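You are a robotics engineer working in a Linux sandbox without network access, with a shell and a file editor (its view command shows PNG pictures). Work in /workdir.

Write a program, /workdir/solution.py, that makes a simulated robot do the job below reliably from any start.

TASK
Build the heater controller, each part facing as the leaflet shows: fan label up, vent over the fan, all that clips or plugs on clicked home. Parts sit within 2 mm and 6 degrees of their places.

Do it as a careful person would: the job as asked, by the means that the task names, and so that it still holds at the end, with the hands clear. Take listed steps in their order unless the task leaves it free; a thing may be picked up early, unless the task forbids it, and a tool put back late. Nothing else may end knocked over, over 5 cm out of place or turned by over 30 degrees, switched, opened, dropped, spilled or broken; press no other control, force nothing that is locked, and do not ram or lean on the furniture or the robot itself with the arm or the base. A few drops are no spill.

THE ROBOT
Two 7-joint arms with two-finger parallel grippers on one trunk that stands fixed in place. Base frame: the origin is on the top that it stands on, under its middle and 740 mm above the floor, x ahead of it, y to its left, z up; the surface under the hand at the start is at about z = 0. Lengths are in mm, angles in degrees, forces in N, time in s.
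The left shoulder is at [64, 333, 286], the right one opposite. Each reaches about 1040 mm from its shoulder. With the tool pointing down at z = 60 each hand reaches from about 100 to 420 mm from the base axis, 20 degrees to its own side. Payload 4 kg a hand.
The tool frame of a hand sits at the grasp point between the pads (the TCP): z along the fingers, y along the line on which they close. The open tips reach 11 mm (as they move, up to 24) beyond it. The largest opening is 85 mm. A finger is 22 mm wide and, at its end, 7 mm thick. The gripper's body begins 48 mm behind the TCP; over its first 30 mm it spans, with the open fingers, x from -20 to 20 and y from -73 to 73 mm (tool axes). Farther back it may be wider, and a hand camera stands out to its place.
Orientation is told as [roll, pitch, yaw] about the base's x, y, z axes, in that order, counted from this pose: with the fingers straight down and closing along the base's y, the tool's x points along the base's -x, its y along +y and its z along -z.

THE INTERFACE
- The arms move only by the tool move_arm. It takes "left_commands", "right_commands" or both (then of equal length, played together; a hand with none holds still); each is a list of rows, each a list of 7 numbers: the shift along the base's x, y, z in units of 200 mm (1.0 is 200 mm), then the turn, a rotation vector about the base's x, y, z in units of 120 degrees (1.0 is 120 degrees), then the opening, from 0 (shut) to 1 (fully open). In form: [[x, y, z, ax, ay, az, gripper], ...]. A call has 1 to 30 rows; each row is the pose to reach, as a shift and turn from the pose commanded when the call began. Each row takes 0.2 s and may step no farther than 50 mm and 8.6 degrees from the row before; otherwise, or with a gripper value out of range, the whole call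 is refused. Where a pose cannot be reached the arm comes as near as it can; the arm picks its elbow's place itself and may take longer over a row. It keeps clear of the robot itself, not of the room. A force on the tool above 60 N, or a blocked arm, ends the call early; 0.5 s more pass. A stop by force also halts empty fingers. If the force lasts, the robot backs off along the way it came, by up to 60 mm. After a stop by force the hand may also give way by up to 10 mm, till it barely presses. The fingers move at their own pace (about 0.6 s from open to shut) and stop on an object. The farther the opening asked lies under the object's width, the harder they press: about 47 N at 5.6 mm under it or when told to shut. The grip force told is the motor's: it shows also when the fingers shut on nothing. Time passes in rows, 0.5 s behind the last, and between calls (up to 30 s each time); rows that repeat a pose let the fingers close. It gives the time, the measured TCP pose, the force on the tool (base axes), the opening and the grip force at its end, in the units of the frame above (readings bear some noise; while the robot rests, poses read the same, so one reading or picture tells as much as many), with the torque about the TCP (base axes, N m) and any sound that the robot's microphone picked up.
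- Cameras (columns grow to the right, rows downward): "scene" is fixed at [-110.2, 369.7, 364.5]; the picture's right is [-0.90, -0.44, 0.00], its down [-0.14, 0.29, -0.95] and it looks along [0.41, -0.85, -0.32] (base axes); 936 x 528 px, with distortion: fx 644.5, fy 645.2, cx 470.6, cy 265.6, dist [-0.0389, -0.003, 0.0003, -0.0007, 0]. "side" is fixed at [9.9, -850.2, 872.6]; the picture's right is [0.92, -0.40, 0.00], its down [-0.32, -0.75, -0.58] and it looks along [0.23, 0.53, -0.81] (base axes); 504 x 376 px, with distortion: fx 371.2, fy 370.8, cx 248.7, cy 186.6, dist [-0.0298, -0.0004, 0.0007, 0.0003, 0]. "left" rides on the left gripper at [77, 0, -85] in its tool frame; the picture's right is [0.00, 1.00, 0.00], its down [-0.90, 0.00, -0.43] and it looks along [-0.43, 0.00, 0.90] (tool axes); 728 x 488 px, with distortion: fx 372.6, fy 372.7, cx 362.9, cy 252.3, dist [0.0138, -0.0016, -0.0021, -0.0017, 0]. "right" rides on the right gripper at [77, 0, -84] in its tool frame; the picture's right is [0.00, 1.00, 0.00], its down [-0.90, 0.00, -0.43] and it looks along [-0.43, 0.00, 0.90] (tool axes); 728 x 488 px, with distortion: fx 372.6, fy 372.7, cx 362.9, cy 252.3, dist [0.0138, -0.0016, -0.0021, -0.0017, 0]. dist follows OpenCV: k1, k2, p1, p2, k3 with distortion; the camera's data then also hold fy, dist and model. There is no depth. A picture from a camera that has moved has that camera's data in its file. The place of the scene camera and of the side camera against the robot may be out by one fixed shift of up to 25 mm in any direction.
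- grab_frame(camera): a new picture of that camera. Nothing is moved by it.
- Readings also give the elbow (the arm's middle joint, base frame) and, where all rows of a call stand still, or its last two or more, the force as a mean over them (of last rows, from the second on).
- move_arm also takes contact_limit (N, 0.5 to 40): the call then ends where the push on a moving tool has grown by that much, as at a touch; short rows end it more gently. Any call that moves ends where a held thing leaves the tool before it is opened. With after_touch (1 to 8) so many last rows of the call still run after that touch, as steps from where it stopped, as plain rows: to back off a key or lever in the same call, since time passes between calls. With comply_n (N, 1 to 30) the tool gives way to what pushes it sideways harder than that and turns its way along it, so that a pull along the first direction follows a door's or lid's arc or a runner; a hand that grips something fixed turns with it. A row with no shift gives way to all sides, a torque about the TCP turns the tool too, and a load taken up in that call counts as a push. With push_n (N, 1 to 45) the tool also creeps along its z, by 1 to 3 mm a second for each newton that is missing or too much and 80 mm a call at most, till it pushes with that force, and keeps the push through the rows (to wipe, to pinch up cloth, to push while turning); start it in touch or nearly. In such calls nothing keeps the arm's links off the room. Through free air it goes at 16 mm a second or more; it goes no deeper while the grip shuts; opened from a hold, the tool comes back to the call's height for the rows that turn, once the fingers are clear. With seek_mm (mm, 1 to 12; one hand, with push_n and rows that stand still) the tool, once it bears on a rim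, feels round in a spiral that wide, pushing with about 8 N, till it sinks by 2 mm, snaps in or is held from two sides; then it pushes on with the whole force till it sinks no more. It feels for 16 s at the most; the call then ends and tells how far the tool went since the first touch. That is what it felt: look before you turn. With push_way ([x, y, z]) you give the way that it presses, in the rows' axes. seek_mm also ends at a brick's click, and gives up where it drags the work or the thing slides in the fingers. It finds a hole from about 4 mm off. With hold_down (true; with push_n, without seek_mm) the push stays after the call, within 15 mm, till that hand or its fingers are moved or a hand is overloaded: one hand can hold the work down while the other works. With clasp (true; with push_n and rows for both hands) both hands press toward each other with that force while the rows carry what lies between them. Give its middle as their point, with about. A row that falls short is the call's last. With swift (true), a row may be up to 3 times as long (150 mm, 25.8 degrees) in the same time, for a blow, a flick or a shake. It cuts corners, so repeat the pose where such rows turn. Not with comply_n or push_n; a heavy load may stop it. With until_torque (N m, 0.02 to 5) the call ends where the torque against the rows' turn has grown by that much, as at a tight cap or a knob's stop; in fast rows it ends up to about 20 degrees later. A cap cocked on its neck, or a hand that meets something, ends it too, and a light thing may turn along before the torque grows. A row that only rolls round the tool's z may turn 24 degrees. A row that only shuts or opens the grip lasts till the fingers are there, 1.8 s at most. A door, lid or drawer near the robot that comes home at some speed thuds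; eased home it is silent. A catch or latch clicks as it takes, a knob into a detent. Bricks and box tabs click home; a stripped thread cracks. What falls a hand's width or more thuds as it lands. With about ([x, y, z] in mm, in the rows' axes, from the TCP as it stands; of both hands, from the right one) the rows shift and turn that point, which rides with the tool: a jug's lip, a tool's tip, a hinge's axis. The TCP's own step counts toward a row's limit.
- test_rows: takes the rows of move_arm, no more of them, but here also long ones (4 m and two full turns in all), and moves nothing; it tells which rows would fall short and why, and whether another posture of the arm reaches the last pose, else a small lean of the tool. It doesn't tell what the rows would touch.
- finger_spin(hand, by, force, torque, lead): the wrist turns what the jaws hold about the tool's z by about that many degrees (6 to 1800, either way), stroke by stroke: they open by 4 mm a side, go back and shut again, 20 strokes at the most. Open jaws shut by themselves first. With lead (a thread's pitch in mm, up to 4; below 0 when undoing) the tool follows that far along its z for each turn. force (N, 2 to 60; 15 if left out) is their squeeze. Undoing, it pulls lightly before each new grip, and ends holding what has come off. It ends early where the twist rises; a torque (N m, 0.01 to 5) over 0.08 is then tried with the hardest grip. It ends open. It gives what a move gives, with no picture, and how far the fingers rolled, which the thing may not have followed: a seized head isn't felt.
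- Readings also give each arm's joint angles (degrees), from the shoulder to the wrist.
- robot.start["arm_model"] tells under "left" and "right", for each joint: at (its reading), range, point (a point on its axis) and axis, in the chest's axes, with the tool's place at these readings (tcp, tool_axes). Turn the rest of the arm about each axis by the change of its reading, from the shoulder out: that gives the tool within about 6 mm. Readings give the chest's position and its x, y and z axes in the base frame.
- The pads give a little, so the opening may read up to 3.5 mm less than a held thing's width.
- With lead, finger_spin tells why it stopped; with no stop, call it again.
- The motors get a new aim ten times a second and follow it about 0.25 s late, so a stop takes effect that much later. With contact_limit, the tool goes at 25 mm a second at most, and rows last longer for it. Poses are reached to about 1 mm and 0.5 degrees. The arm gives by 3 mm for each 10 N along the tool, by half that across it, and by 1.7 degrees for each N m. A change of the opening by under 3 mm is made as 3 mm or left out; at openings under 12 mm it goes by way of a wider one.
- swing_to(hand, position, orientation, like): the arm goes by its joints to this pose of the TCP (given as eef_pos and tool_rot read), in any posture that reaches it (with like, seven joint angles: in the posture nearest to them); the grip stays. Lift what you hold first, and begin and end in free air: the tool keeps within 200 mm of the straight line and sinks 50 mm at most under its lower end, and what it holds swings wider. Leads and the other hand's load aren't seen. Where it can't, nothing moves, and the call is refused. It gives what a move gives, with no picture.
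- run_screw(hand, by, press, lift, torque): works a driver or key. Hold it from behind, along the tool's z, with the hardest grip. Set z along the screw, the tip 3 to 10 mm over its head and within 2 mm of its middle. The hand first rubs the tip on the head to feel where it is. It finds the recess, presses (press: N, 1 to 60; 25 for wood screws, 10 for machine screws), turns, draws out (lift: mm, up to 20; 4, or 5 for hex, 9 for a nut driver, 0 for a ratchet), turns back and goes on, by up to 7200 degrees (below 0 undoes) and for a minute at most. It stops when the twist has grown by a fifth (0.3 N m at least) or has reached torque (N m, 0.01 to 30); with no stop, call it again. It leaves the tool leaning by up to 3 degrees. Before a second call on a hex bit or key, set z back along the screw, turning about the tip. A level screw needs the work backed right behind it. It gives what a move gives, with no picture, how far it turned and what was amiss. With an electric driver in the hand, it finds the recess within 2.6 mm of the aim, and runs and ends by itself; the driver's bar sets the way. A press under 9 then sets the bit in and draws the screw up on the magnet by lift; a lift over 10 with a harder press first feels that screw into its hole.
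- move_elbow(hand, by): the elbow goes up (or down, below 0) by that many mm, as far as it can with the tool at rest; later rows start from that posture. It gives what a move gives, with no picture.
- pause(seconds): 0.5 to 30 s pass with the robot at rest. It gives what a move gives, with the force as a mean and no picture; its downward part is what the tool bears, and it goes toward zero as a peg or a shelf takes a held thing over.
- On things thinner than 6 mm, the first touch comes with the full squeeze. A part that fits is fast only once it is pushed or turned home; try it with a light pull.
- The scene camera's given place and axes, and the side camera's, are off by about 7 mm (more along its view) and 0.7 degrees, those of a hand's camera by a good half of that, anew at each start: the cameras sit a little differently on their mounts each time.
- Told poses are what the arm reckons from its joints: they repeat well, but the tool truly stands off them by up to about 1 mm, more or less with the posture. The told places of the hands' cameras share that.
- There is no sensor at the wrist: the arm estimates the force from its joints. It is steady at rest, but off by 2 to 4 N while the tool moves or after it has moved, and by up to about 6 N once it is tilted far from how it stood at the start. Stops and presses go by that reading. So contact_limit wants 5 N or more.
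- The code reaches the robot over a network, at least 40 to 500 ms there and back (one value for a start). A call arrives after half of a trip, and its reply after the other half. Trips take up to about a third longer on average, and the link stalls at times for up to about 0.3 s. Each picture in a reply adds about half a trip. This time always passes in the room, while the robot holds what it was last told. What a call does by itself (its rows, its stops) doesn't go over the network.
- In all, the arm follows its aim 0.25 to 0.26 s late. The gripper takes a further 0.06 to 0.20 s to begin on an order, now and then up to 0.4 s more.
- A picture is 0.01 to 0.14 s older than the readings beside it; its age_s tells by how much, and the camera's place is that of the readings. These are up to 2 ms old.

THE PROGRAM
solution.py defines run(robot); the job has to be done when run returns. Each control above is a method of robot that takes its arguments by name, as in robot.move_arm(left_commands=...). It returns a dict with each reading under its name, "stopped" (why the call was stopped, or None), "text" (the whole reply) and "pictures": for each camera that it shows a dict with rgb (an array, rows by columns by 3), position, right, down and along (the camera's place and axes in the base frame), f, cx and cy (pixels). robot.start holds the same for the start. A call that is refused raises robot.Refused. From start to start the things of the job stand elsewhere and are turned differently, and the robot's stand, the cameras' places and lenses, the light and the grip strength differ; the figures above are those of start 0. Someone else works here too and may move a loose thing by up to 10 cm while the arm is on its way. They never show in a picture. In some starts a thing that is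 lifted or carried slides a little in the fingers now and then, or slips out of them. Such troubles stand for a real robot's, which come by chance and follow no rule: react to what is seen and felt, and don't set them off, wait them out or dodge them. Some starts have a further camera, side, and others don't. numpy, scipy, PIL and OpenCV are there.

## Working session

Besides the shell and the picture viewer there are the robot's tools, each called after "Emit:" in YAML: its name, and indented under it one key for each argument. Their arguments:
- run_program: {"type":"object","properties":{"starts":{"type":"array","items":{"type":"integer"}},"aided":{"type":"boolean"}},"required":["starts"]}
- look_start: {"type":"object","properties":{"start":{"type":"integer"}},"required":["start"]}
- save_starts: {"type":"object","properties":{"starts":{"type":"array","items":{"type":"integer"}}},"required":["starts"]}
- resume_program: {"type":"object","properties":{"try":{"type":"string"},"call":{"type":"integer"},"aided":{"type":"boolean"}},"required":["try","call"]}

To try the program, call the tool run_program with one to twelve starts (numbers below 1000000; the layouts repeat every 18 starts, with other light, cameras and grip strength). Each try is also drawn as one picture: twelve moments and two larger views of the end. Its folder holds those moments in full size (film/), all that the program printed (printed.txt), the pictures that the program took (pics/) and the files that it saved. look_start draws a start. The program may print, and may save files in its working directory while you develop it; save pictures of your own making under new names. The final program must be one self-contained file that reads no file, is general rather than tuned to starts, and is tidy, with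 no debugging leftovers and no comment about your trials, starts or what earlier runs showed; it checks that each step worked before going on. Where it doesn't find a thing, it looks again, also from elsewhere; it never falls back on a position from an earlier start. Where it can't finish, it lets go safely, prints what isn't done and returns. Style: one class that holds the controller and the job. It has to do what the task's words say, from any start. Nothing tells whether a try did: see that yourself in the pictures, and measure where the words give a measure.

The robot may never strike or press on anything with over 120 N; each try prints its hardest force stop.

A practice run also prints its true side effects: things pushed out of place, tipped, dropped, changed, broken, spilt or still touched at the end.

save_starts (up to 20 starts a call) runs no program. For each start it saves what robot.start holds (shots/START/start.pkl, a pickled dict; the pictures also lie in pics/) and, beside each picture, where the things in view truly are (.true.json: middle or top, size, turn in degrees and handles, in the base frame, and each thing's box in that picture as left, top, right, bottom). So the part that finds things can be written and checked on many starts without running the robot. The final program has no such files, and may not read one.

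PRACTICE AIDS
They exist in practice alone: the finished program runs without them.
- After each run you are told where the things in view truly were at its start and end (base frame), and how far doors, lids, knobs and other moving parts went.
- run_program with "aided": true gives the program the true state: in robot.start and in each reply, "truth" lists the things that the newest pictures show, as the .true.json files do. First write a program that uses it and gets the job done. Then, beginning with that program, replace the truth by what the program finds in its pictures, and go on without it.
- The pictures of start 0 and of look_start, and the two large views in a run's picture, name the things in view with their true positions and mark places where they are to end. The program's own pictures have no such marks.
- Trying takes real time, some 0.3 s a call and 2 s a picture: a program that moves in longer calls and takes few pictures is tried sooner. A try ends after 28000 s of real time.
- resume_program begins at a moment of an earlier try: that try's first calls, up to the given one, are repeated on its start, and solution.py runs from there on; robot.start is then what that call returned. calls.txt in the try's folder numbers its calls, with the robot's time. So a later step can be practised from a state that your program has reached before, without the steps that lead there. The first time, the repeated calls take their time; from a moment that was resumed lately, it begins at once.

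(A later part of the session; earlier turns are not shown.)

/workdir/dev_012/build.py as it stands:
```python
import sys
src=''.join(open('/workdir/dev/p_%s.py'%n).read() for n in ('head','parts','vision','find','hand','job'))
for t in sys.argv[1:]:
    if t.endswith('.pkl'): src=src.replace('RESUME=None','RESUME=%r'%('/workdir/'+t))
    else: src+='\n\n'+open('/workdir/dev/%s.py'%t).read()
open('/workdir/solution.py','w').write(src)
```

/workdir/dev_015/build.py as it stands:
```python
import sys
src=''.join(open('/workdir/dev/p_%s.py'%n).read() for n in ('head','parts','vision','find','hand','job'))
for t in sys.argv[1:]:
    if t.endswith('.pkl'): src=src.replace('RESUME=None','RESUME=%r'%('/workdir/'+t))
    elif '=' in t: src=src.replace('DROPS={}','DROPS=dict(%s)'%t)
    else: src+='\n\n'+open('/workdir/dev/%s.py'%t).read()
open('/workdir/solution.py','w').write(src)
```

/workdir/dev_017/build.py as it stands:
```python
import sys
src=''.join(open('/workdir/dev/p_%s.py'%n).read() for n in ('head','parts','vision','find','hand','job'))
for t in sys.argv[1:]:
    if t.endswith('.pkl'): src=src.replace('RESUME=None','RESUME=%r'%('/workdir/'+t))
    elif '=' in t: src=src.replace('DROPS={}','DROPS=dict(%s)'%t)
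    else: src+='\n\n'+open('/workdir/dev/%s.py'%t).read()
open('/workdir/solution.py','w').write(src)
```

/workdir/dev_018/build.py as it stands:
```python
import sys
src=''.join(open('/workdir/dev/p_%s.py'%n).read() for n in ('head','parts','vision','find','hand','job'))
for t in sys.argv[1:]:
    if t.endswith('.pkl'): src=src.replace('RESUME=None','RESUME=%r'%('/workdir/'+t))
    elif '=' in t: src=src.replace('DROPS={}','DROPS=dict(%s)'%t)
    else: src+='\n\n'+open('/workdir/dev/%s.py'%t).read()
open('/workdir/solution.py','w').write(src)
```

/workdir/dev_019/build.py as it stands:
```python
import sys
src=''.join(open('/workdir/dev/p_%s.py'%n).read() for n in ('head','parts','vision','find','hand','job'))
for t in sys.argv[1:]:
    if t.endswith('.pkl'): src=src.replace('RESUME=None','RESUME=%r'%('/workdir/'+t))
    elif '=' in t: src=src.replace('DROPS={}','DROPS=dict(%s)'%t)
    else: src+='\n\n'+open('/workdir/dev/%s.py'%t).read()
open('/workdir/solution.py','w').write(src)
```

View /tmp/b.png

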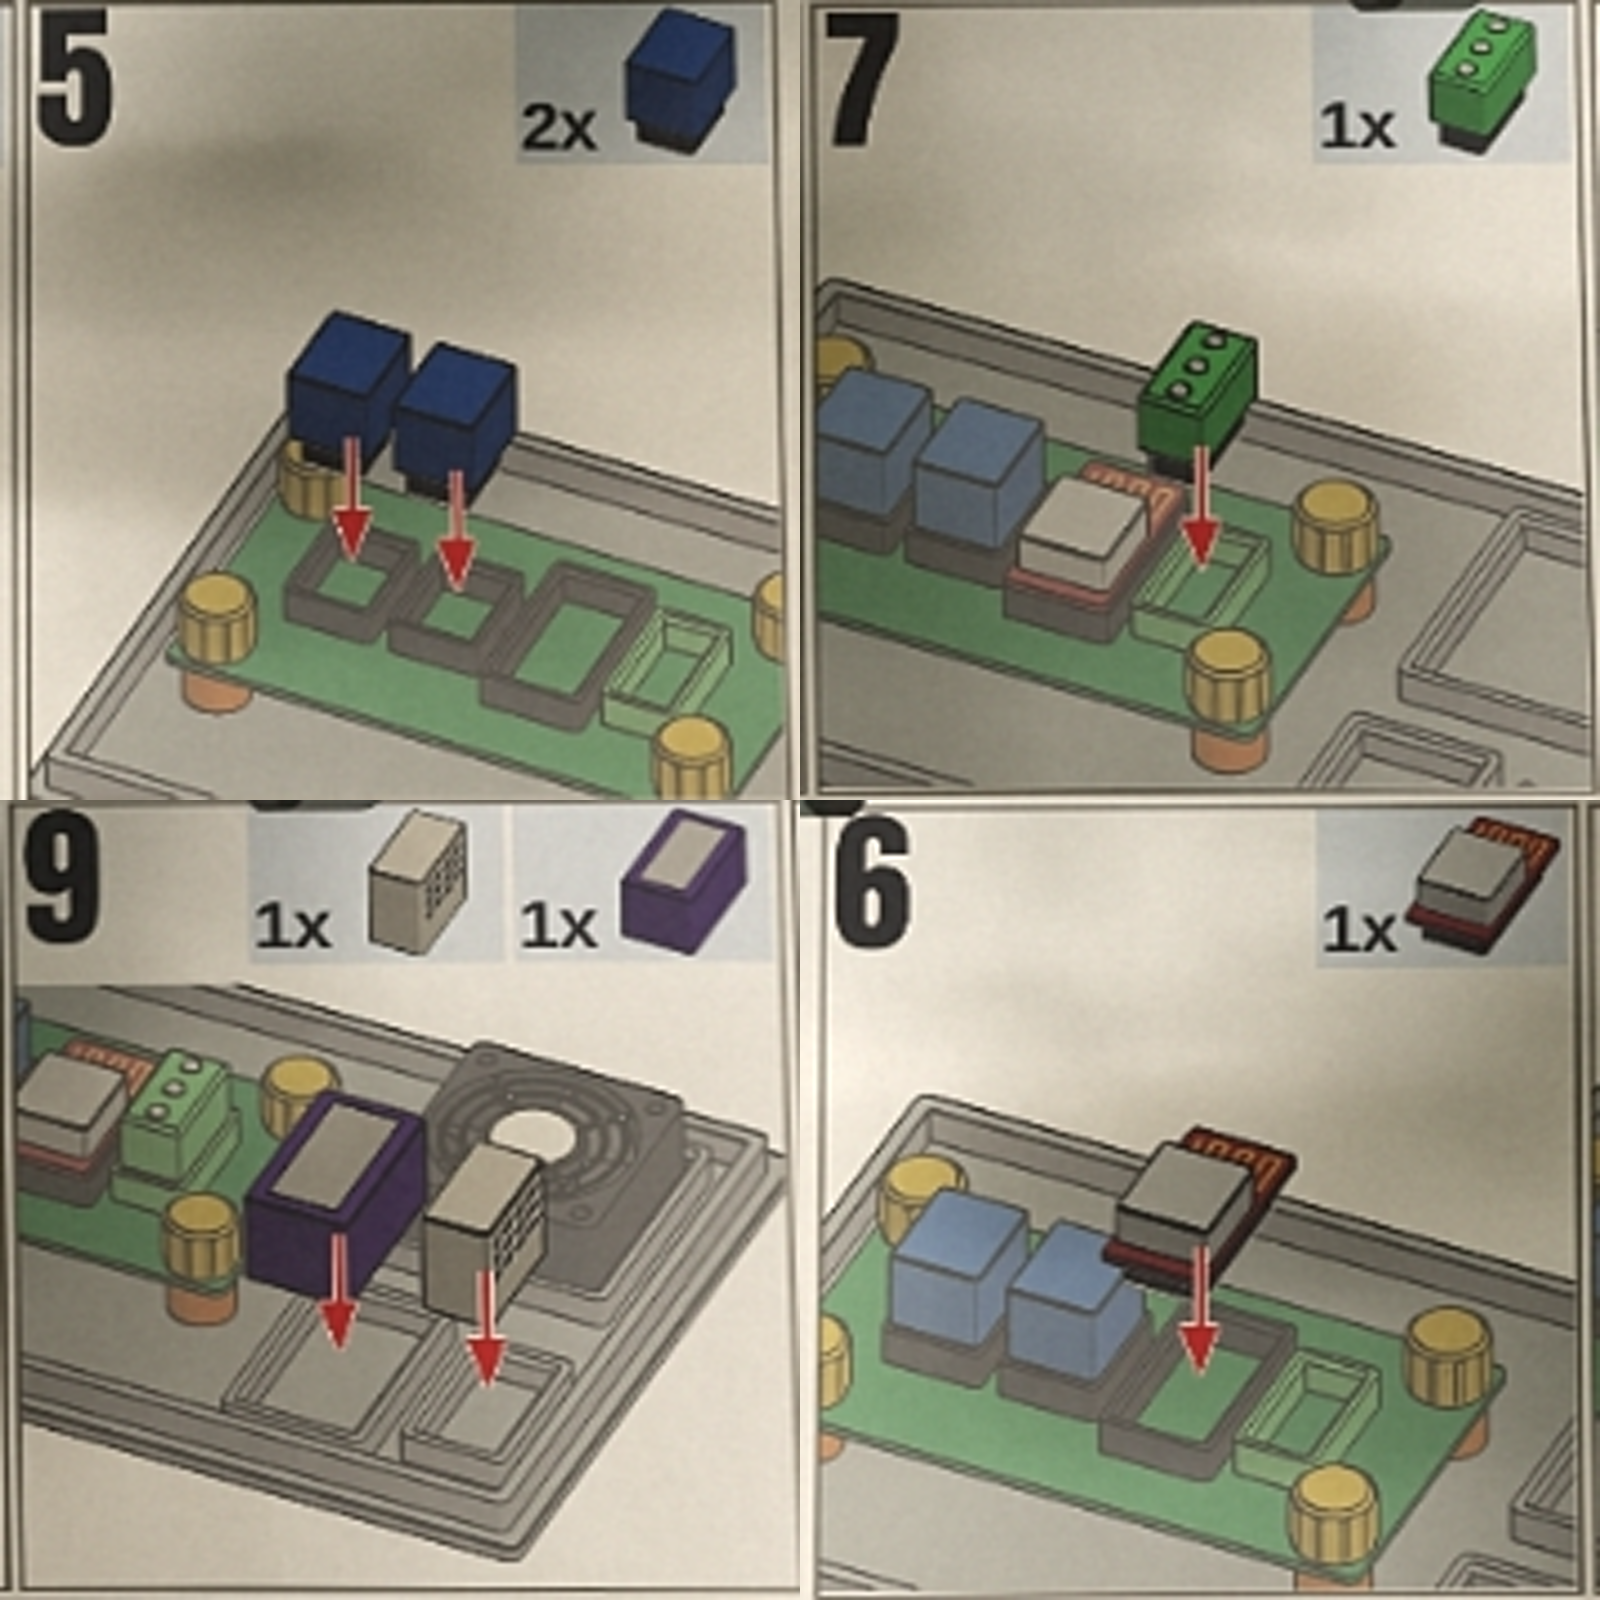

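View /tmp/a.png

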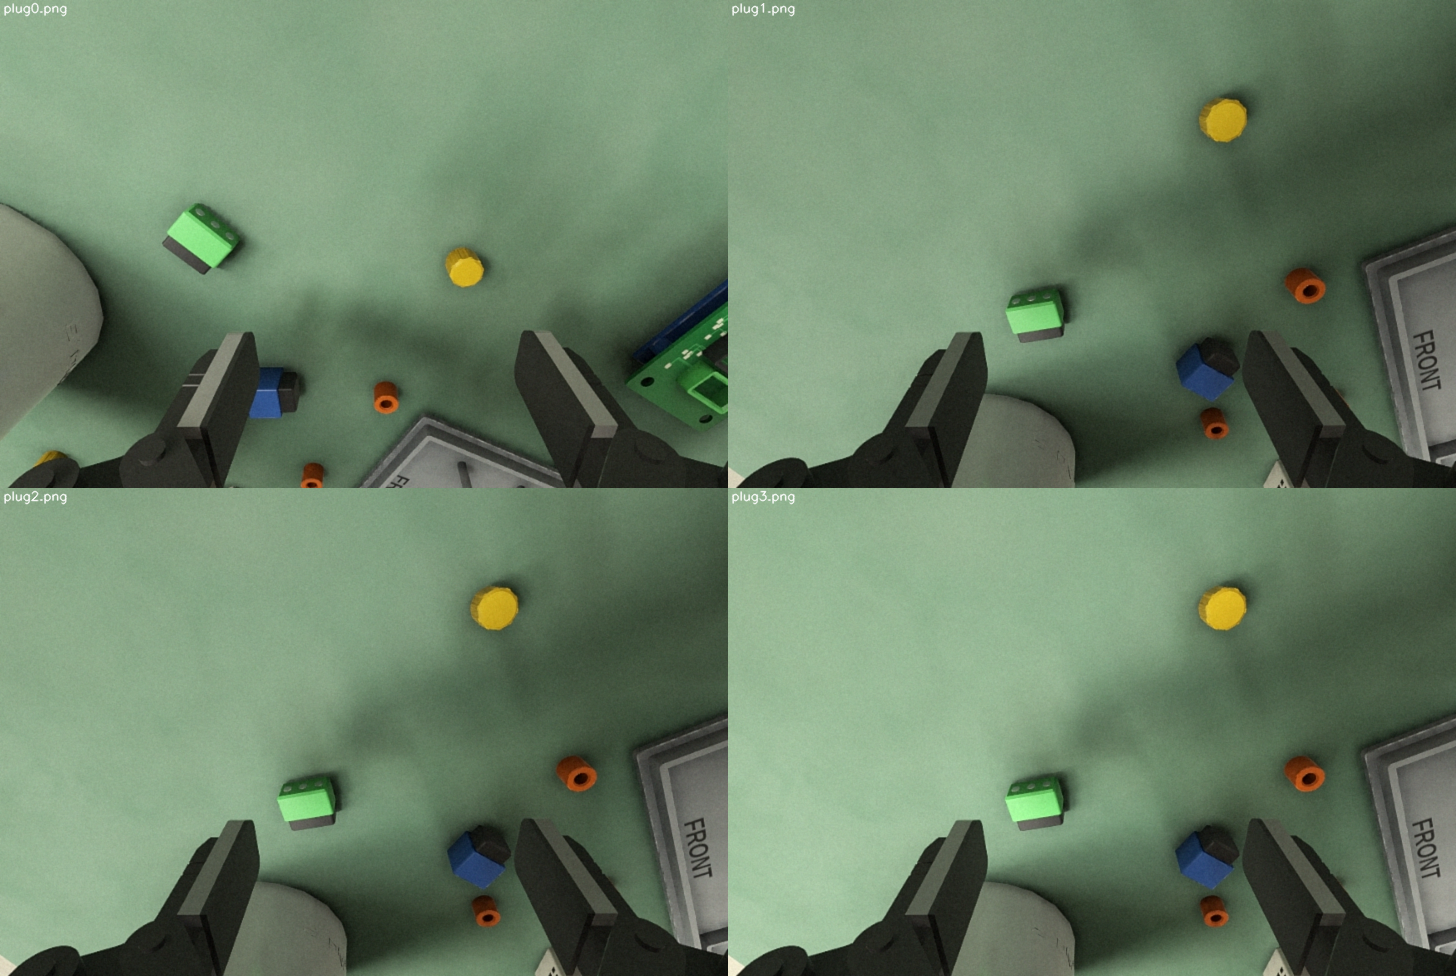

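```bash
cd /workdir && cat dev/p_job.py | sed -n 430,850p
```

```text
                score, T = recognise(view, solids, middle, area, rests('base'), others)
                if score > 0.45:
                    self.move_assembly(T)
                    return
        raise RuntimeError('the base is not to be seen')

    def trace(self, *_):
        pass

    # ---- planning

    @staticmethod
    def options(candidates, maps, caution=1.0):
        """Those of these grasps for which there is room, each with a hand that reaches it, cheapest first."""
        found = []
        for way in candidates:
            strains = [max(strain(hand, way.P), strain(hand, shift(z=OVER_PARTS) @ way.P)) for hand in HANDS]
            if np.isfinite(min(strains)):
                cost = (caution * CRAMPED[room(maps, apply(way.P, grasp_points(way.width, way.spare)))]
                        + abs(way.tilt) / 40 + abs(way.offset) / 10)
                found += [SimpleNamespace(hand=hand, cost=cost + s, **vars(way))
                          for hand, s in zip(HANDS, strains) if np.isfinite(cost + s)]
        return sorted(found, key=lambda o: o.cost)

    def seat_pose(self, thing, seat):
        return self.seated(thing.kind.host)[0].T @ shift(*seat)

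    def plans(self, thing, seat):
        """Ways to take a part to its seat, or to a free spot from where it can go there."""
        kind, maps = thing.kind, self.maps(thing)
        ends = self.options(grasps(kind, self.seat_pose(thing, seat), SEAT_TILTS), maps, 0.35)
        if not ends:
            return []
        plans = []
        for take in self.options(grasps(kind, thing.T, PICK_TILTS), maps):
            cost = take.cost + 0.5 * (take.hand in self.parked)
            if thing.T[2, 2] > 0.82 and not (thing.name == 'hood' and thing.T[2, 3] > 1):
                for end in ends:
                    spin = end.direction - take.direction
                    if ((end.hand, end.tilt, end.offset) == (take.hand, take.tilt, take.offset)
                            and spin * kind.turns % 360 == 0):
                        turning = abs(wrist_of(end.hand, end.P)[1] - wrist_of(take.hand, take.P)[1]) / 400
                        turning += 0.8 * (thing.name in LYING and spin != 0)
                        plans.append(SimpleNamespace(thing=thing, take=take, goal=end.P, spin=spin,
                                                     cost=cost + end.cost + abs(take.tilt) / 8 + turning))
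            for roll, up in rolls(take, thing.T):
                wobble = bool(roll) * np.abs(up[:2]) @ size_of(kind.solids)[:2] / 10
                plans.append(SimpleNamespace(
                    thing=thing, take=take, goal=None, roll=roll, then=ends[0],
                    cost=cost + ends[0].cost + 5 * (2 - up[2]) + wobble + abs(take.tilt + roll - 6) / 40))
        return plans

    def plans_aside(self, thing):
        """Ways to take a part, gripped anyhow and even from under the trunk's plate, to a free spot."""
        kind = thing.kind
        candidates = grasps(kind, thing.T, SEAT_TILTS) if thing.name in WIDE else rough_grasps(kind, thing.T)
        maps = terrain(self.ground, self.scene(thing) + [(POSTS[:-1], np.eye(4))])
        return [SimpleNamespace(thing=thing, take=take, goal=None, roll=0, then=None, cost=take.cost)
                for take in self.options(filter(clears_plate, candidates), maps)]

    def free_spots(self, held, tilt, start, maps, then=None):
        """Tool poses that set a part down where there is room to take it again, best first."""
        solids, hand = held.kind.solids, held.hand
        points, heights = grid_points(4), maps[0][2::4, 2::4]
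        size = np.linalg.norm(size_of(solids)) / 2
        clear, wide = (4 * CELL * cv2.distanceTransform((self.on_bench & (heights < limit)).astype(np.uint8),
                                                        cv2.DIST_L2, 5) - size for limit in (1, 70))
        merit = np.minimum(clear, 55) / 8 + np.minimum(wide, 150) / 40
        for user, P in [(hand, start)] + ([(then.hand, then.P)] if then else []):
            out = (points - SHOULDERS[user]).transpose(2, 0, 1)
            merit -= (np.linalg.norm(points - P[:3, 3], axis=2) / 300 + behind_pole(user, out) / 2
                      + np.maximum(np.abs(np.hypot(*out[:2]) - 470) - 140, 0) / 8)
        merit[clear < 12 - 0.3 * size] = -np.inf
        found = [(np.inf, None)]
        for _ in range(10):
            spot = np.unravel_index(merit.argmax(), merit.shape)
            for yaw in range(0, 360, 20):
                P = stance((0, 0, 0), yaw, tilt)
                P = shift(*(points[spot] - middle_of(solids, P @ held.T))[:2]) @ touching_down(P, held)
                cost = (strain(hand, P) + CRAMPED[room(maps, apply(P, grasp_points(held.width)))] - merit[spot]
                        + abs(wrist_of(hand, P)[1] - wrist_of(hand, start)[1]) / 200)
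                T = P @ held.T
                if cost >= found[-1][0] or room(maps, apply(shift(z=2) @ T, part_points(held.name))) < 4:
                    continue
                if any(apart(U, T)[0] < 50 and apart(nearest_alike(held.kind, U, T), T)[1] < 35
                       for U in self.dead_ends + ([start @ held.T] if then else [])):
                    continue
                if T[2, 2] < 0.9:
                    cost += min((o.cost for o in self.options(grasps(held.kind, T, (-39, 51)), maps)
                                 if any(roll for roll, _ in rolls(o, T))), default=np.inf)
                found = sorted(found + [(cost, P)], key=lambda f: f[0])[:8]
            merit[np.linalg.norm(points - points[spot], axis=2) < 40] = -np.inf
        return [P for cost, P in found if np.isfinite(cost)]

    def choose(self, plans):
        """The cheapest of these plans that an arm can really carry out; or None."""
        failed = list(self.failed)
        for plan in sorted(plans, key=lambda p: p.cost):
            thing, take, hand = plan.thing, plan.take, plan.take.hand
            plan.direct = plan.goal is not None
            ends = [take.P] + [plan.goal] * plan.direct
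            alike = [tried for other, tried in failed if other == hand and len(tried) == len(ends)]
            if len(failed) > 30 or any(np.max(list(map(apart, ends, tried))) < 25 for tried in alike):
                continue
            failed.append((hand, ends))
            maps = self.maps(thing)
            plan.held = SimpleNamespace(name=thing.name, kind=thing.kind, hand=hand, width=take.width,
                                        T=inverse(take.P) @ thing.T)
            overhung = not room(maps, apply(take.P, grasp_points(take.width, take.spare)))
            plan.way_out = -80 * take.P[:3, 2] if overhung else np.array([0, 0, LOOK_HEIGHT])
            hover = shift(*plan.way_out) @ take.P
            if not any(self.ways_to(hand, hover, take.width + take.spare)):
                continue
            goals = ([plan.goal] if plan.direct
                     else self.free_spots(plan.held, take.tilt + plan.roll, take.P, maps, plan.then))
            load = np.r_[hand_points(round(take.width)), apply(plan.held.T, part_points(thing.name))]
            for k, goal in enumerate(goals[:5]):
                if any(routes(hand, hover, shift(z=HOVER) @ goal, load, maps)):
                    self.park(HANDS[hand == 'left'])
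                    legs = (self.ways_to(hand, hover, take.width + take.spare),
                            routes(hand, hover, shift(z=HOVER) @ goal, load, maps))
                    way, carry = (next(self.past_other_arm(hand, leg), None) for leg in legs)
                    if way and carry and self.can_follow(hand, way + [take.P] * 4 + carry + [goal] * 4):
                        plan.ends, plan.goal, plan.spots = ends, goal, goals[k:]
                        return plan
        return None

    # ---- handling

    def pick(self, plan):
        """Look at the part from close by, and take it if all is as the plan has it."""
        thing, take, held, hand = plan.thing, plan.take, plan.held, plan.take.hand
        self.travel(hand, shift(*plan.way_out) @ take.P, take.width + take.spare)
        view = self.look(hand)
        there = self.refit(thing, view)
        if not there:
            self.forget(thing)
        P = thing.T @ inverse(held.T)
        if self.notice(view) or not there or np.greater(apart(P, take.P), 7).any():
            return False
        self.glide(hand, shift(*0.55 * plan.way_out) @ P)
        self.glide(hand, P, exact=True, contact_limit=15)
        off = inverse(self.tool(hand)) @ P
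        held.T = twist(np.r_[off[:3, 3], rotation_vector(off)] * [1, 0, 1, 0, 1, 0]) @ held.T
        self.set_grip(hand, 0)
        if thing.name == 'board' and thing.T[2, 3] > 6 and 'board' not in self.last_seen:
            self.fixtures.append((BOARD_REST, thing.T))
        self.forget(thing)
        self.held, held.origin = held, [P] * bool(apply(thing.T, corners(thing.kind.solids))[:, 2].min() < 1)
        if not self.is_gripped():
            raise RuntimeError('the fingers did not close on it')
        self.glide(hand, shift(*plan.way_out) @ P)
        return True

    def is_gripped(self):
        return -4.5 < self.state[self.held.hand + '_finger_gap'] - self.held.width < 1.5

    def check_hold(self, view):
        """See that the part is still as the fingers took it."""
        if not self.is_gripped():
            raise RuntimeError('it is no longer in the fingers')
        expected = view.tool @ self.held.T
        T, quality = fit_in_hand(view, self.held.kind.solids, expected, self.scene())
        slide = (T - expected)[:3, 3] @ view.tool[:3, 0]
        self.trace('held', view, T, quality, slide)
        if not -2.4 < slide < 1.5 or quality < 0.22:
            raise RuntimeError('it has slid in the fingers')

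    def let_go(self, T, **notes):
        """Open the fingers from a part that stands at T, and rise."""
        held, self.held = self.held, None
        self.things.append(part(held.name, T, hand=held.hand, tool=inverse(T) @ self.tool(held.hand), **notes))
        self.set_grip(held.hand, held.width + SPARE - 2)
        self.glide(held.hand, shift(z=LOOK_HEIGHT) @ self.tool(held.hand))

    def set_down(self, goals, doubtful):
        """Put the held part on the bench, at the first of these tool poses that the arm reaches."""
        held, solids = self.held, self.held.kind.solids
        goal = next((P for P in goals if self.try_travel(held.hand, shift(z=HOVER) @ P)), None)
        if goal is None:
            raise RuntimeError('there is no free spot for it')
        view = self.look(held.hand)
        self.trace('staged', view)
        if self.notice(view) or not self.is_gripped():
            raise RuntimeError('something lies near the free spot')
        self.glide(held.hand, shift(z=7) @ touching_down(goal, held))
        self.push(held.hand, touching_down(goal, held), 0, 5)
        T = self.tool(held.hand) @ held.T
        self.let_go(resting(solids, squared(T), *middle_of(solids, T)[:2]), doubtful=doubtful)

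    def insert(self, plan, seat):
        held, hand, kind = self.held, self.held.hand, self.held.kind
        self.travel(hand, shift(z=HOVER) @ plan.goal)
        view = self.look(hand)
        for along, across in PROBES:
            self.check_hold(view)
            if held.name != 'hood':
                self.measure_assembly(view, kind.host)
            goal = self.seat_pose(held, seat) @ turn('z', plan.spin) @ inverse(held.T)
            goal = shift(*(turn('z', yaw_of(goal))[:2, :2] @ (along, across))) @ goal
            self.glide(hand, shift(z=kind.entry + 8) @ goal, contact_limit=15)
            self.glide(hand, shift(z=kind.entry + 2.5) @ goal, exact=True)
            self.trace('aim', hand, goal)
            height, snapped, stuck = self.push(hand, goal, kind.entry, HELD if kind.snaps else SEATED)
            if height < -3.5 and not snapped:
                raise RuntimeError('it has missed its seat')
            if not snapped and (stuck or (height > 3.5 and not kind.snaps)):
                self.glide(hand, shift(z=kind.entry + 14) @ goal)
                view = self.look(hand)
                if not kind.snaps or held.name == 'hood' or not self.is_gripped() or self.refit_assembly(view):
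                    continue
                stuck = True
            if stuck:
                # It went in as the load came off, and the work now hangs from it.
                self.glide(hand, shift(z=3) @ goal, contact_limit=15)
                self.push(hand, goal, 0, 5)
            return self.let_go(self.seat_pose(held, seat), seat=seat, clicked=snapped)
        raise RuntimeError('it does not go in')

    def reach_top(self, thing, used):
        """Bring shut fingers over a seated part, clear of its neighbours and unlike the used ways.
        Gives the way, with the tool's pose on the part told in the part's frame; or None."""
        def cost(way):
            stretch = max(0, np.linalg.norm((way.P[:3, 3] - SHOULDERS[way.hand])[:2]) - FIRM_REACH)
            return (way.cost + abs(way.tilt) / 15 + apart(way.P, self.tool(way.hand))[1] / 150
                    + 3 * (way.hand != thing.hand) + len(used) * stretch / 8)

        sunk = shift(z=-2.5) @ thing.T
        maps = terrain(self.ground, self.scene(thing) + [(POSTS, np.eye(4)), (thing.kind.solids, shift(z=-1.5) @ sunk)])
        ways = [way for way in self.options(presses(thing.kind, sunk, SEAT_TILTS), maps, 0.35)
                if (way.hand, way.direction) not in used]
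        for way in sorted(ways, key=cost)[:16]:
            self.park(HANDS[way.hand == 'left'])
            self.set_grip(way.hand, 0)
            if self.try_travel(way.hand, shift(z=HOVER) @ way.P):
                used.append((way.hand, way.direction))
                way.P = inverse(sunk) @ way.P
                return way
        return None

    def press_home(self, thing):
        """Press on a part with shut fingers till it snaps, or twice harder than any catch needs."""
        hand, used, height, firm = thing.hand, [], None, 0
        while len(used) < 4 and firm < 2 and not thing.clicked:
            way = self.reach_top(thing, used)
            if way is None:
                break
            if way.hand != hand:
                hand = way.hand
                self.measure_assembly(self.look(hand))
            goal = thing.T @ way.P
            self.glide(hand, shift(z=18) @ goal)
            self.glide(hand, shift(z=6) @ goal, exact=True, contact_limit=15)
            height, thing.clicked, _ = self.push(hand, goal, 8, FIRM)
            firm += not self.state['stopped']
            self.glide(hand, shift(z=HOVER) @ goal)
        if height is None:
            raise RuntimeError('there is no way to press it home')
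        if not thing.clicked and abs(height + 1) > 2:
            thing.T, thing.seat, thing.doubtful = shift(z=height) @ thing.T, None, True
            raise RuntimeError('it does not go home')
        if not thing.clicked:
            print(f'The {thing.name} is pressed home, but no click was heard.')

    def sits_right(self, thing, view):
        solids, others = thing.kind.solids, self.scene(thing)
        T, quality = refine([view], solids, thing.T, others, (6, 3, 2),
                            ON_BENCH[:2] if thing.kind.turns == ROUND else ON_BENCH, True)
        score = agreement(view, solids, T, others)
        self.trace('seated', thing, view, T, quality, score)
        if thing.name in POCKETED:
            return min(score, quality) > 0.35 and np.less(apart(T, thing.T), (1.4, 3.5)).all()
        return score > 0.35 and np.less(apart(T, thing.T), (3.5, 7)).all()

    def secure(self, thing):
        """See that a part that was put in sits in its seat, and press it home."""
        above = shift(z=LOOK_HEIGHT) @ thing.T @ thing.tool
        if apart(self.tool(thing.hand), above)[0] > 5:
            self.park(HANDS[thing.hand == 'left'])
            self.travel(thing.hand, above, 40.0)
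        view = self.look(thing.hand)
        self.measure_assembly(view)
        if not self.sits_right(thing, view) and not thing.clicked:
            self.forget(thing)
            raise RuntimeError('it is not in its seat')
        if thing.kind.snaps and not thing.clicked:
            self.press_home(thing)
        thing.checked = True

    def review(self, view):
        """Tell whether the parts in the pockets still sit right; one that does not show needs a look of its own."""
        pocketed = [t for t in self.seated() if t.name in POCKETED and not self.reviewed]
        for thing in pocketed:
            shown = share_seen(view, thing.kind.solids, thing.T, self.scene(thing)) > 0.4
            thing.checked = shown and self.sits_right(thing, view)
        self.reviewed = True
        return all(thing.checked for thing in pocketed)

    def recover(self):
        """After trouble: rise, and put down what is still held or note where it was lost."""
        held = self.held
        if held and not self.is_gripped():
            self.held, self.reviewed, self.last_seen[held.name] = None, False, self.tool(held.hand)[:3, 3]
            self.set_grip(held.hand, max(self.state[held.hand + '_finger_gap'] + 4, held.width + 4))
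        for hand in HANDS:
            if self.tool(hand)[2, 3] < 100:
                self.play(hand, line(self.tool(hand), shift(z=40) @ self.tool(hand)))
            self.raise_elbow(hand)
        if self.held:
            start = self.tool(held.hand)
            upright = squared(start @ held.T) @ inverse(held.T)
            self.set_down(self.free_spots(held, tilt_of(upright), start, self.maps()) + held.origin, doubtful=True)

    def bring(self, name, seat):
        """Take a part to its seat, or one step nearer to that."""
        for hand in filter(self.is_twisted, HANDS):
            self.untwist(hand)
        for thing in self.loose(name):
            if thing.doubtful:
                self.inspect(thing)
        if len(self.known(name)) < KINDS[name].count:
            self.search(name)
        # A part that has fallen onto the work goes first, before others hem it in.
        things = [t for t in self.loose(name) if self.is_on_work(t)] or self.loose(name)
        plan = self.choose(p for thing in things for p in self.plans(thing, seat)) or self.make_room(things)
        hand = plan.take.hand
        self.trace('plan', plan)
        if name == 'hood' and plan.direct:
            # The hood will hide the base and all that is on it from the camera.
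            self.travel(hand, shift(z=HOVER) @ plan.goal, 85.0)
            view = self.look(hand)
            self.measure_assembly(view)
            if not self.review(view):
                return None
        self.failed.append((hand, plan.ends))
        if not self.pick(plan):
            return self.failed.pop()
        if plan.direct:
            return self.insert(plan, seat)
        if not plan.roll:
            self.dead_ends.append(plan.thing.T)
        return self.set_down(plan.spots, doubtful=plan.roll != 0 and name not in LYING)

    def make_room(self, things):
        """Where there is no way to bring any of these parts: give a plan that moves one or a neighbour aside,
        or, every other time, start afresh with both arms and with what is doubtful."""
        self.failed, self.blocked = [], self.blocked + 1
        if self.blocked % 2:
            loose = [t for t in self.things if not t.seat and not t.doubtful]
            own = np.concatenate([apply(t.T, part_points(t.name)) for t in things])
            gaps = [cdist(apply(t.T, part_points(t.name)), own).min() for t in loose]
            for gap, thing in sorted(zip(gaps, loose), key=lambda pair: pair[0]):
                plan = gap < 40 and self.choose(self.plans_aside(thing))
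                if plan:
                    return plan
        for hand in HANDS:
            self.untwist(hand)
        for thing in things + [t for t in self.things if t.doubtful]:
            self.inspect(thing)
        raise RuntimeError('there is no way to take it there')

    def open_seats(self):
        """The seats that are still to be filled, in the leaflet's order."""
        return [(name, seat) for name, kind in KINDS.items() for seat in kind.seats
                if not any(t.seat == seat and t.checked for t in self.seated(name))]

    def fit(self, name, seat):
        """Work on a seat till it is filled or an earlier one needs attention."""
        trouble, troubles = None, []
        self.failed, self.dead_ends, self.blocked = [], [], 0
        for _ in range(30):
            try:
                if trouble:
                    self.recover()
                    trouble = None
                placed = [t for t in self.seated(name) if t.seat == seat]
                self.secure(placed[0]) if placed else self.bring(name, seat)
                if self.open_seats()[:1] != [(name, seat)]:
                    return
            except (RuntimeError, ValueError, self.robot.Refused) as error:
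                trouble = str(error)
                self.trace('TROUBLE', error)
                print(f'Trouble with the {name}: {trouble}.')
                troubles.append(trouble)
                if troubles.count(trouble) > 4:
                    break
        raise RuntimeError(f'the {name}: {trouble or "it keeps getting away"}')

    def build(self):
        self.survey()
        if not self.known('base'):
            self.search('base')
        self.known('base')[0].seat = (0, 0, 0)
        while self.open_seats():
            self.fit(*self.open_seats()[0])

    def stand_back(self):
        """Put down what is still held, and take both hands clear."""
        for step in (self.recover, self.release, lambda: self.park('left'), lambda: self.park('right')):
            with suppress(RuntimeError, ValueError, self.robot.Refused):
                step()

    def release(self):
        """Lower a part for which no free spot was found onto what is under it, and let go."""
        if self.held:
            start = self.tool(self.held.hand)
            self.play(self.held.hand, line(start, touching_down(start, self.held)), contact_limit=6)
            self.let_go(self.tool(self.held.hand) @ self.held.T)


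def run(robot):
    builder = Builder(robot)
    try:
        builder.build()
        print('The heater controller is built.')
    except (RuntimeError, ValueError, robot.Refused) as error:
        print(f'Stopped: {error}. Not fitted: {", ".join(name for name, _ in builder.open_seats())}.')
    builder.stand_back()
```

```bash
cd /workdir && cat dev/p_vision.py
```

```text
# ---------------------------------------------------------------- geometry

def pose(R=None, t=(0, 0, 0)):
    T = np.eye(4)
    if R is not None:
        T[:3, :3] = R
    T[:3, 3] = t
    return T


def turn(axis, degrees):
    vector = np.eye(3)['xyz'.index(axis)] if isinstance(axis, str) else np.asarray(axis, float)
    return pose(cv2.Rodrigues(vector * np.radians(degrees))[0])


def shift(x=0.0, y=0.0, z=0.0):
    return pose(t=(x, y, z))


def inverse(T):
    return pose(T[:3, :3].T, -T[:3, :3].T @ T[:3, 3])


def apply(T, points):
    return np.asarray(points, float) @ T[:3, :3].T + T[:3, 3]


def rotation_vector(R):
    return Rotation.from_matrix(R[:3, :3]).as_rotvec(degrees=True)


def twist(x):
    """A small motion: a shift in mm and a rotation vector in degrees."""
    return pose(cv2.Rodrigues(np.radians(np.asarray(x[3:], float)))[0], x[:3])


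def nudged(T, x):
    """A pose moved by a small motion about its own origin, in the base's axes."""
    return shift(*T[:3, 3]) @ twist(x) @ pose(T[:3, :3])


def apart(A, B):
    """Distance and angle between two poses."""
    return (np.linalg.norm(A[:3, 3] - B[:3, 3]),
            np.linalg.norm(rotation_vector(A[:3, :3].T @ B[:3, :3])))


def heading(v):
    return np.degrees(np.arctan2(v[1], v[0]))


def wrap(degrees):
    return (degrees + 180.0) % 360.0 - 180.0


# ---------------------------------------------------------------- pictures

def told_camera(picture):
    return pose(np.array([picture['right'], picture['down'], picture['along']]).T, picture['position'])


def make_view(picture, camera, white=None):
    """A pinhole picture, balanced so that the bench has its nominal colour."""
    K = np.array([[picture['f'], 0, picture['cx']], [0, picture['fy'], picture['cy']], [0, 0, 1]])
    rgb = np.asarray(picture['rgb'])
    maps = cv2.initUndistortRectifyMap(K, np.asarray(picture['dist'], float), None, K,
                                       rgb.shape[1::-1], cv2.CV_32FC1)
    rgb = cv2.remap(rgb, *maps, cv2.INTER_CUBIC, borderMode=cv2.BORDER_REPLICATE).astype(np.float32)
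    r, g, b = rgb[::4, ::4].reshape(-1, 3).T
    bench = (g > 1.1 * r) & (g < 1.6 * r) & (g > 1.04 * b) & (g < 1.45 * b) & (g > 60)
    if white is None or bench.mean() > 0.08:
        seen = np.median([r[bench], g[bench], b[bench]], axis=1) if bench.any() else COLOURS[0]
        white = (COLOURS[0] / seen).astype(np.float32)
    rgb = cv2.GaussianBlur(rgb * white, (0, 0), 0.6)
    tint = rgb[..., ::2] - rgb[..., 1:2] * np.float32(COLOURS[0, ::2] / COLOURS[0, 1])
    bench = (np.linalg.norm(tint, axis=2) < 0.1 * rgb[..., 1] + 1.5) & (rgb[..., 1] > 22)
    return SimpleNamespace(K=K, T=camera, rgb=rgb, white=white, feature=rgb @ FEATURES, bench=bench,
                           size=np.array(rgb.shape[1::-1]), blind=[])


def project(view, points):
    c = apply(inverse(view.T), points)
    return c[..., :2] / np.maximum(c[..., 2:], 1e-3) * view.K[[0, 1], [0, 1]] + view.K[:2, 2]


def rays(view, pixels):
    n = (np.asarray(pixels, float) - view.K[:2, 2]) / view.K[[0, 1], [0, 1]]
    return np.concatenate([n, np.ones(n.shape[:-1] + (1,))], -1) @ view.T[:3, :3].T


def on_level(view, pixels, z):
    d = rays(view, pixels)
    return view.T[:3, 3] + d * (z - view.T[2, 3]) / np.minimum(d[..., 2:], -1e-3)


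def in_picture(view, pixels, border=2):
    return ((pixels >= border) & (pixels <= view.size - 1 - border)).all(-1)


def sample(image, pixels):
    """Bilinear values of a picture at any array of pixel positions."""
    flat = np.asarray(pixels, np.float32).reshape(-1, 2)
    rows = np.resize(flat, (len(flat) // 1024 + 1, 1024, 2))
    values = cv2.remap(image, rows, None, cv2.INTER_LINEAR, borderMode=cv2.BORDER_REPLICATE)
    return values.reshape((-1,) + image.shape[2:])[:len(flat)].reshape(pixels.shape[:-1] + image.shape[2:])


def cast(solids, T, origin, directions):
    """Where rays first meet a model: depth, material, and the height of the surface normal."""
    o = apply(inverse(T), origin)
    d = (directions @ T[:3, :3]).astype(np.float32)
    d[np.abs(d) < 1e-7] = 1e-7
    centre, half = (solids[:, :3] - o).astype(np.float32), solids[:, 3:6].astype(np.float32)
    middle = [centre[:, k, None] / d[:, k] for k in range(3)]
    spread = [half[:, k, None] / np.abs(d[:, k]) for k in range(3)]
    round_ = solids[:, 6] > 0
    if round_.any():
        c, a = centre[round_], (d[:, :2] ** 2).sum(1)
        miss = (c[:, :1] * d[:, 1] - c[:, 1:2] * d[:, 0]) ** 2 / a
        depth = (half[round_, :1] ** 2 - miss) / a
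        middle[0][round_] = middle[1][round_] = c[:, :2] @ d[:, :2].T / a
        spread[0][round_] = spread[1][round_] = np.sign(depth) * np.sqrt(np.abs(depth))
    enter = np.array([m - s for m, s in zip(middle, spread)])
    near = enter.max(0)
    far = np.minimum(np.minimum(middle[0] + spread[0], middle[1] + spread[1]), middle[2] + spread[2])
    near[(near > far) | (near <= 0)] = np.inf
    first, ray = near.argmin(0), np.arange(len(d))
    depth = near[first, ray]
    axis = enter[:, first, ray].argmax(0)
    normal = -np.eye(3)[axis] * np.sign(d)
    curved = round_[first] & (axis < 2) & np.isfinite(depth)
    normal[curved, :2] = ((d[curved, :2] * depth[curved, None] - centre[first[curved], :2])
                          / half[first[curved], :1])
    return depth, solids[first, 7].astype(int), normal @ T[2, :3]


def render(view, scene, pixels):
    """For each pixel: depth, material (0 is the bench), whether it faces up, and the thing's index."""
    d = rays(view, pixels)
    depth = np.full(len(d), np.inf)
    material, up, owner = np.zeros(len(d), int), np.ones(len(d), bool), np.full(len(d), -1)
    for index, (solids, T) in enumerate(list(scene) + view.blind):
        outline = apply(T, corners(solids))
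        near = np.arange(len(d))
        if apply(inverse(view.T), outline)[:, 2].min() > 1:
            outline = project(view, outline)
            near = np.flatnonzero(((pixels >= outline.min(0)) & (pixels <= outline.max(0))).all(1))
        if len(near):
            t, m, nz = cast(solids, T, view.T[:3, 3], d[near])
            won = t < depth[near]
            k = near[won]
            depth[k], material[k], up[k], owner[k] = t[won], m[won], nz[won] > 0.6, index
    return depth, material, up, owner


def bounds(solids):
    return (solids[:, :3] - solids[:, 3:6]).min(0), (solids[:, :3] + solids[:, 3:6]).max(0)


def size_of(solids):
    return np.ptp(bounds(solids), axis=0)


def corners(solids):
    low, high = bounds(solids)
    return np.where(CUBE > 0, high, low)


def edge_points(solids, eye, spacing):
    """Points on a model's edges and outlines as seen from eye: solid, unit position, tangent."""
    index, unit, tangent = [], [], []

    def line(k, at, axis):
        n = int(min(2 * solids[k, 3 + axis] / spacing, 50))
        points = np.tile(np.asarray(at, float), (n, 1))
        points[:, axis] = (2 * np.arange(n) + 1.0) / max(n, 1) - 1
        index.append(np.full(n, k))
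        unit.append(points * np.where(np.arange(3) == axis, 0.92, 1))
        tangent.append(np.tile(np.eye(3)[axis], (n, 1)))

    for k, s in enumerate(solids):
        levels = (1, -1) if s[5] > 0.2 else (1,)
        if s[6]:
            a = np.linspace(0, 2 * np.pi, max(10, int(2 * np.pi * s[3] / spacing)), endpoint=False)
            for z in levels:
                index.append(np.full(len(a), k))
                unit.append(np.c_[np.cos(a), np.sin(a), np.full(len(a), z)])
                tangent.append(np.c_[-np.sin(a), np.cos(a), 0 * a])
            v = eye[:2] - s[:2]
            if np.linalg.norm(v) > s[3]:
                for side in (1, -1):
                    a = np.arctan2(v[1], v[0]) + side * np.arccos(s[3] / np.linalg.norm(v))
                    line(k, (np.cos(a), np.sin(a), 0), 2)
        else:
            for side in (1, -1):
                for z in levels:
                    line(k, (0, side, z), 0)
                    line(k, (side, 0, z), 1)
                line(k, (side, 1, 0), 2)
                line(k, (side, -1, 0), 2)
    return np.concatenate(index), np.concatenate(unit), np.concatenate(tangent)


def predict_edges(view, solids, T, others=(), shades=SHADES):
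    """The visible edge points of a model, each with the colour step expected across it."""
    eye = apply(inverse(T), view.T[:3, 3])
    spacing = max(1.0, 3.0 * np.linalg.norm(eye) / view.K[0, 0])
    index, unit, tangent = edge_points(solids, eye, spacing)
    points = solids[index, :3] + unit * solids[index, 3:6]
    at = project(view, apply(T, points))
    along = project(view, apply(T, points + 0.1 * tangent)) - at
    along /= np.linalg.norm(along, axis=1, keepdims=True) + 1e-9
    normal = along[:, ::-1] * [1, -1]
    scene = [(solids, T)] + list(others)
    distance = apply(inverse(view.T) @ T, points)[:, 2]
    keep = np.flatnonzero(in_picture(view, at, 4) & (distance > 10))
    keep = keep[render(view, scene, at[keep])[0] > distance[keep] - 0.4]
    probes = at[keep] + np.array([-1.1, -0.1, 0.1, 1.1])[:, None, None] * normal[keep]
    _, material, up, _ = (a.reshape(4, -1) for a in render(view, scene, probes.reshape(-1, 2)))
    shade = 2 * material + up
    step = shades[shade[2]] - shades[shade[1]]
    contrast = np.linalg.norm(step, axis=1)
    good = ((shade[0] == shade[1]) & (shade[2] == shade[3]) & (contrast > 6)
            & (material != UNKNOWN).all(0))
    keep = keep[good]
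    return SimpleNamespace(view=view, points=points[keep], normal=normal[keep], contrast=contrast[good],
                           step=step[good] / contrast[good, None], index=index[keep], unit=unit[keep])


def match_edges(edges, T, reach):
    """Look along each edge point's normal for its colour step; store where it is and how sure."""
    view, normal = edges.view, edges.normal
    at = project(view, apply(T, edges.points))
    offsets = np.arange(-reach - 1.0, reach + 1.01, 0.5)
    line = at[:, None] + offsets[:, None] * normal[:, None]
    sideways = (normal[:, ::-1] * [1, -1])[:, None]
    profile = sum(sample(view.feature, line + k * sideways) for k in (-1, 0, 1)) / 3
    profile = np.einsum('nsc,nc->ns', profile, edges.step)
    slope, offsets = profile[:, 3:] - profile[:, :-3], offsets[:-3] + 0.75
    inner = slope[:, 1:-1]
    peak = (inner >= slope[:, :-2]) & (inner >= slope[:, 2:])
    best = (peak * inner * np.exp(-(offsets[1:-1] / reach) ** 2)).argmax(1) + 1
    row = np.arange(len(best))
    a, b, c = slope[row, best - 1], slope[row, best], slope[row, best + 1]
    fraction = np.clip(0.5 * (a - c) / np.minimum(a - 2 * b + c, -1e-6), -0.5, 0.5)
    edges.found = (at * normal).sum(1) + offsets[best] + 0.5 * fraction
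    edges.weight = peak[row, best - 1] * np.clip((b - 2.0) / np.minimum(0.3 * edges.contrast + 2, 14), 0, 1)


def edge_error(edges, T):
    return (project(edges.view, apply(T, edges.points)) * edges.normal).sum(1) - edges.found


def seen_shades(view, solids, T, others):
    """The colours that a model's faces and their background have in a picture, shadows and all."""
    pixels, _ = patch(view, solids, T, 2000)
    _, material, up, _ = render(view, [(solids, T)] + list(others), pixels)
    shades, shade = SHADES.copy(), 2 * material + up
    for k in np.flatnonzero(np.bincount(shade) > 11):
        shades[k] = np.median(view.feature[pixels[shade == k, 1], pixels[shade == k, 0]], axis=0)
    return shades


def refine(views, solids, T, others, reaches, free=ON_BENCH, shaded=False):
    """Fit a model's pose to its edges. Gives the pose and the share of its edges that were found."""
    for reach in reaches:
        sets = [predict_edges(view, solids, T, others, seen_shades(view, solids, T, others) if shaded else SHADES)
                for view in views]
        sets = [edges for edges in sets if len(edges.points) >= 8]
        if not sets:
            return T, 0.0
        for edges in sets:
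            match_edges(edges, T, reach)
        weight = np.concatenate([edges.weight for edges in sets])
        x, error = robust_solve(
            lambda x, sets=sets, T=T: np.concatenate([edge_error(edges, nudged(T, x @ free)) for edges in sets]),
            len(free), weight, np.geomspace(0.6 * reach, 0.25 * reach, 4))
        T = nudged(T, x @ free)
    return T, float(np.mean(weight * np.exp(-0.5 * (error / 0.9) ** 2)))


def robust_solve(errors, count, weight, scales, stiffness=0.02):
    """Reweighted least squares on a linearised problem; gives the solution and its errors."""
    start = errors(np.zeros(count))
    J = np.array([errors(0.1 * e) - start for e in np.eye(count)]).T / 0.1
    x = np.zeros(count)
    for scale in np.repeat(scales, 2):
        w = weight / (1 + ((start + J @ x) / scale) ** 2) ** 2
        x = -np.linalg.solve(J.T @ (J * w[:, None]) + np.eye(count) * stiffness, J.T @ (w * start))
    return x, start + J @ x
```

```bash
cd /workdir && ls dev; cat dev/build.py; cat dev/p_trace.py 2>/dev/null | head -120; grep -n -E "refit (relay|power)|plan (relay|power)|held" runs/030_start200/log.txt | head -40; ls runs | awk -F_ '{print $1}' | uniq -c | tr '\n' ' '; df -h . | tail -1
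```

```text
ba.py
boxed.py
build.py
ctx.py
dry.py
e1.py
e10.py
e11.py
e12.py
e13.py
e14.py
e15.py
e16.py
e2.py
e3.py
e4.py
e5.py
e6.py
e7.py
e8.py
e9.py
ed.py
fit1.py
fit2.py
geo.py
gm.py
hand.py
mc.py
mcd.py
mcv.py
mont.py
off.py
p_find.py
p_hand.py
p_head.py
p_job.py
p_parts.py
p_vision.py
pole.py
pole2.py
shapefit.py
snap.py
sum.py
t.py
tail.py
vv.py
x1.py
x2.py
x3.py
x4.py
x5.py
xlib.py
import sys,re
src=''.join(open('/workdir/dev/p_%s.py'%n).read() for n in ('head','parts','vision','find','hand','job'))
if not sys.argv[1:]:
    src=src.replace("    def trace(self, *_):\n        pass\n\n","")
    src=re.sub(r'^ *self\.trace\(.*\)\n','',src,flags=re.M)
    assert 'trace' not in src
for t in sys.argv[1:]:
    if t.endswith('.pkl'): src=src.replace('RESUME=None','RESUME=%r'%('/workdir/'+t))
    elif '=' in t: src=src.replace('DROPS={}','DROPS=dict(%s)'%t)
    else: src+='\n\n'+open('/workdir/dev/%s.py'%t).read()
open('/workdir/solution.py','w').write(src)
8:  v14 held spacer slide=-0.2 q=0.53 gap 12.1
16:  v17 held spacer slide=-0.6 q=0.47 gap 12.1
31:  v24 held spacer slide=-0.1 q=0.53 gap 12.1
40:  v27 held spacer slide=-0.5 q=0.50 gap 12.1
48:  v30 held board slide=0.2 q=0.53 gap 33.1
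56:  v33 held clip slide=0.6 q=0.38 gap 12.8
65:  v36 held clip slide=-0.6 q=0.32 gap 12.8
73:  v39 held clip slide=-0.3 q=0.35 gap 12.8
82:  v42 held clip slide=-1.2 q=0.52 gap 12.8
89:  v44 refit relay s=0.65 d [ 0.32 -0.02  0.  ] 0.45 z 8.0
94:  v46 refit relay s=0.74 d [-0.03  0.51  0.  ] 0.57 z 0.0
97:  v47 held relay slide=0.7 q=0.46 gap 18.7
107:  v49 refit relay s=0.69 d [-1.02  0.75  0.  ] -0.52 z 8.0
113:  v51 refit relay s=0.69 d [0.17 0.22 0.  ] -0.1 z 0.0
114:  v52 held relay slide=-0.7 q=0.40 gap 18.7
130:  v55 held radio slide=0.3 q=0.73 gap 18.0
156:  v68 held plug slide=-0.6 q=0.50 gap 22.0
169:  v71 held fan slide=0.0 q=0.56 gap 40.0
182:  v74 held sensor slide=-0.8 q=0.79 gap 12.8
190:  v76 refit power s=0.42 d [ 0.13 -2.75  0.  ] -0.05 z -0.0
196:  v78 refit power s=0.73 d [-2.14  1.21  0.  ] -0.59 z 0.0
197:  v79 held power slide=-0.3 q=0.52 gap 34.0
209:  v83 held hood slide=0.2 q=0.41 gap 34.7
217:  v86 held display slide=-0.1 q=0.79 gap 28.1
227:  v89 held knob slide=-1.1 q=0.33 gap 20.0
237:  v92 held knob slide=-1.2 q=0.53 gap 20.0
      1 002       1 003       1 004       1 005      10 006       2 007       1 008       3 009       4 010       1 011       8 012       1 013       1 014       4 015       8 016       8 017       8 018      12 019       1 020       1 021       1 022      12 023       1 024      12 025       1 026       1 027      12 028       1 029      12 030       1 031      12 032       1 033       1 034 /dev/vda        252G   11G   71G  14% /
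```

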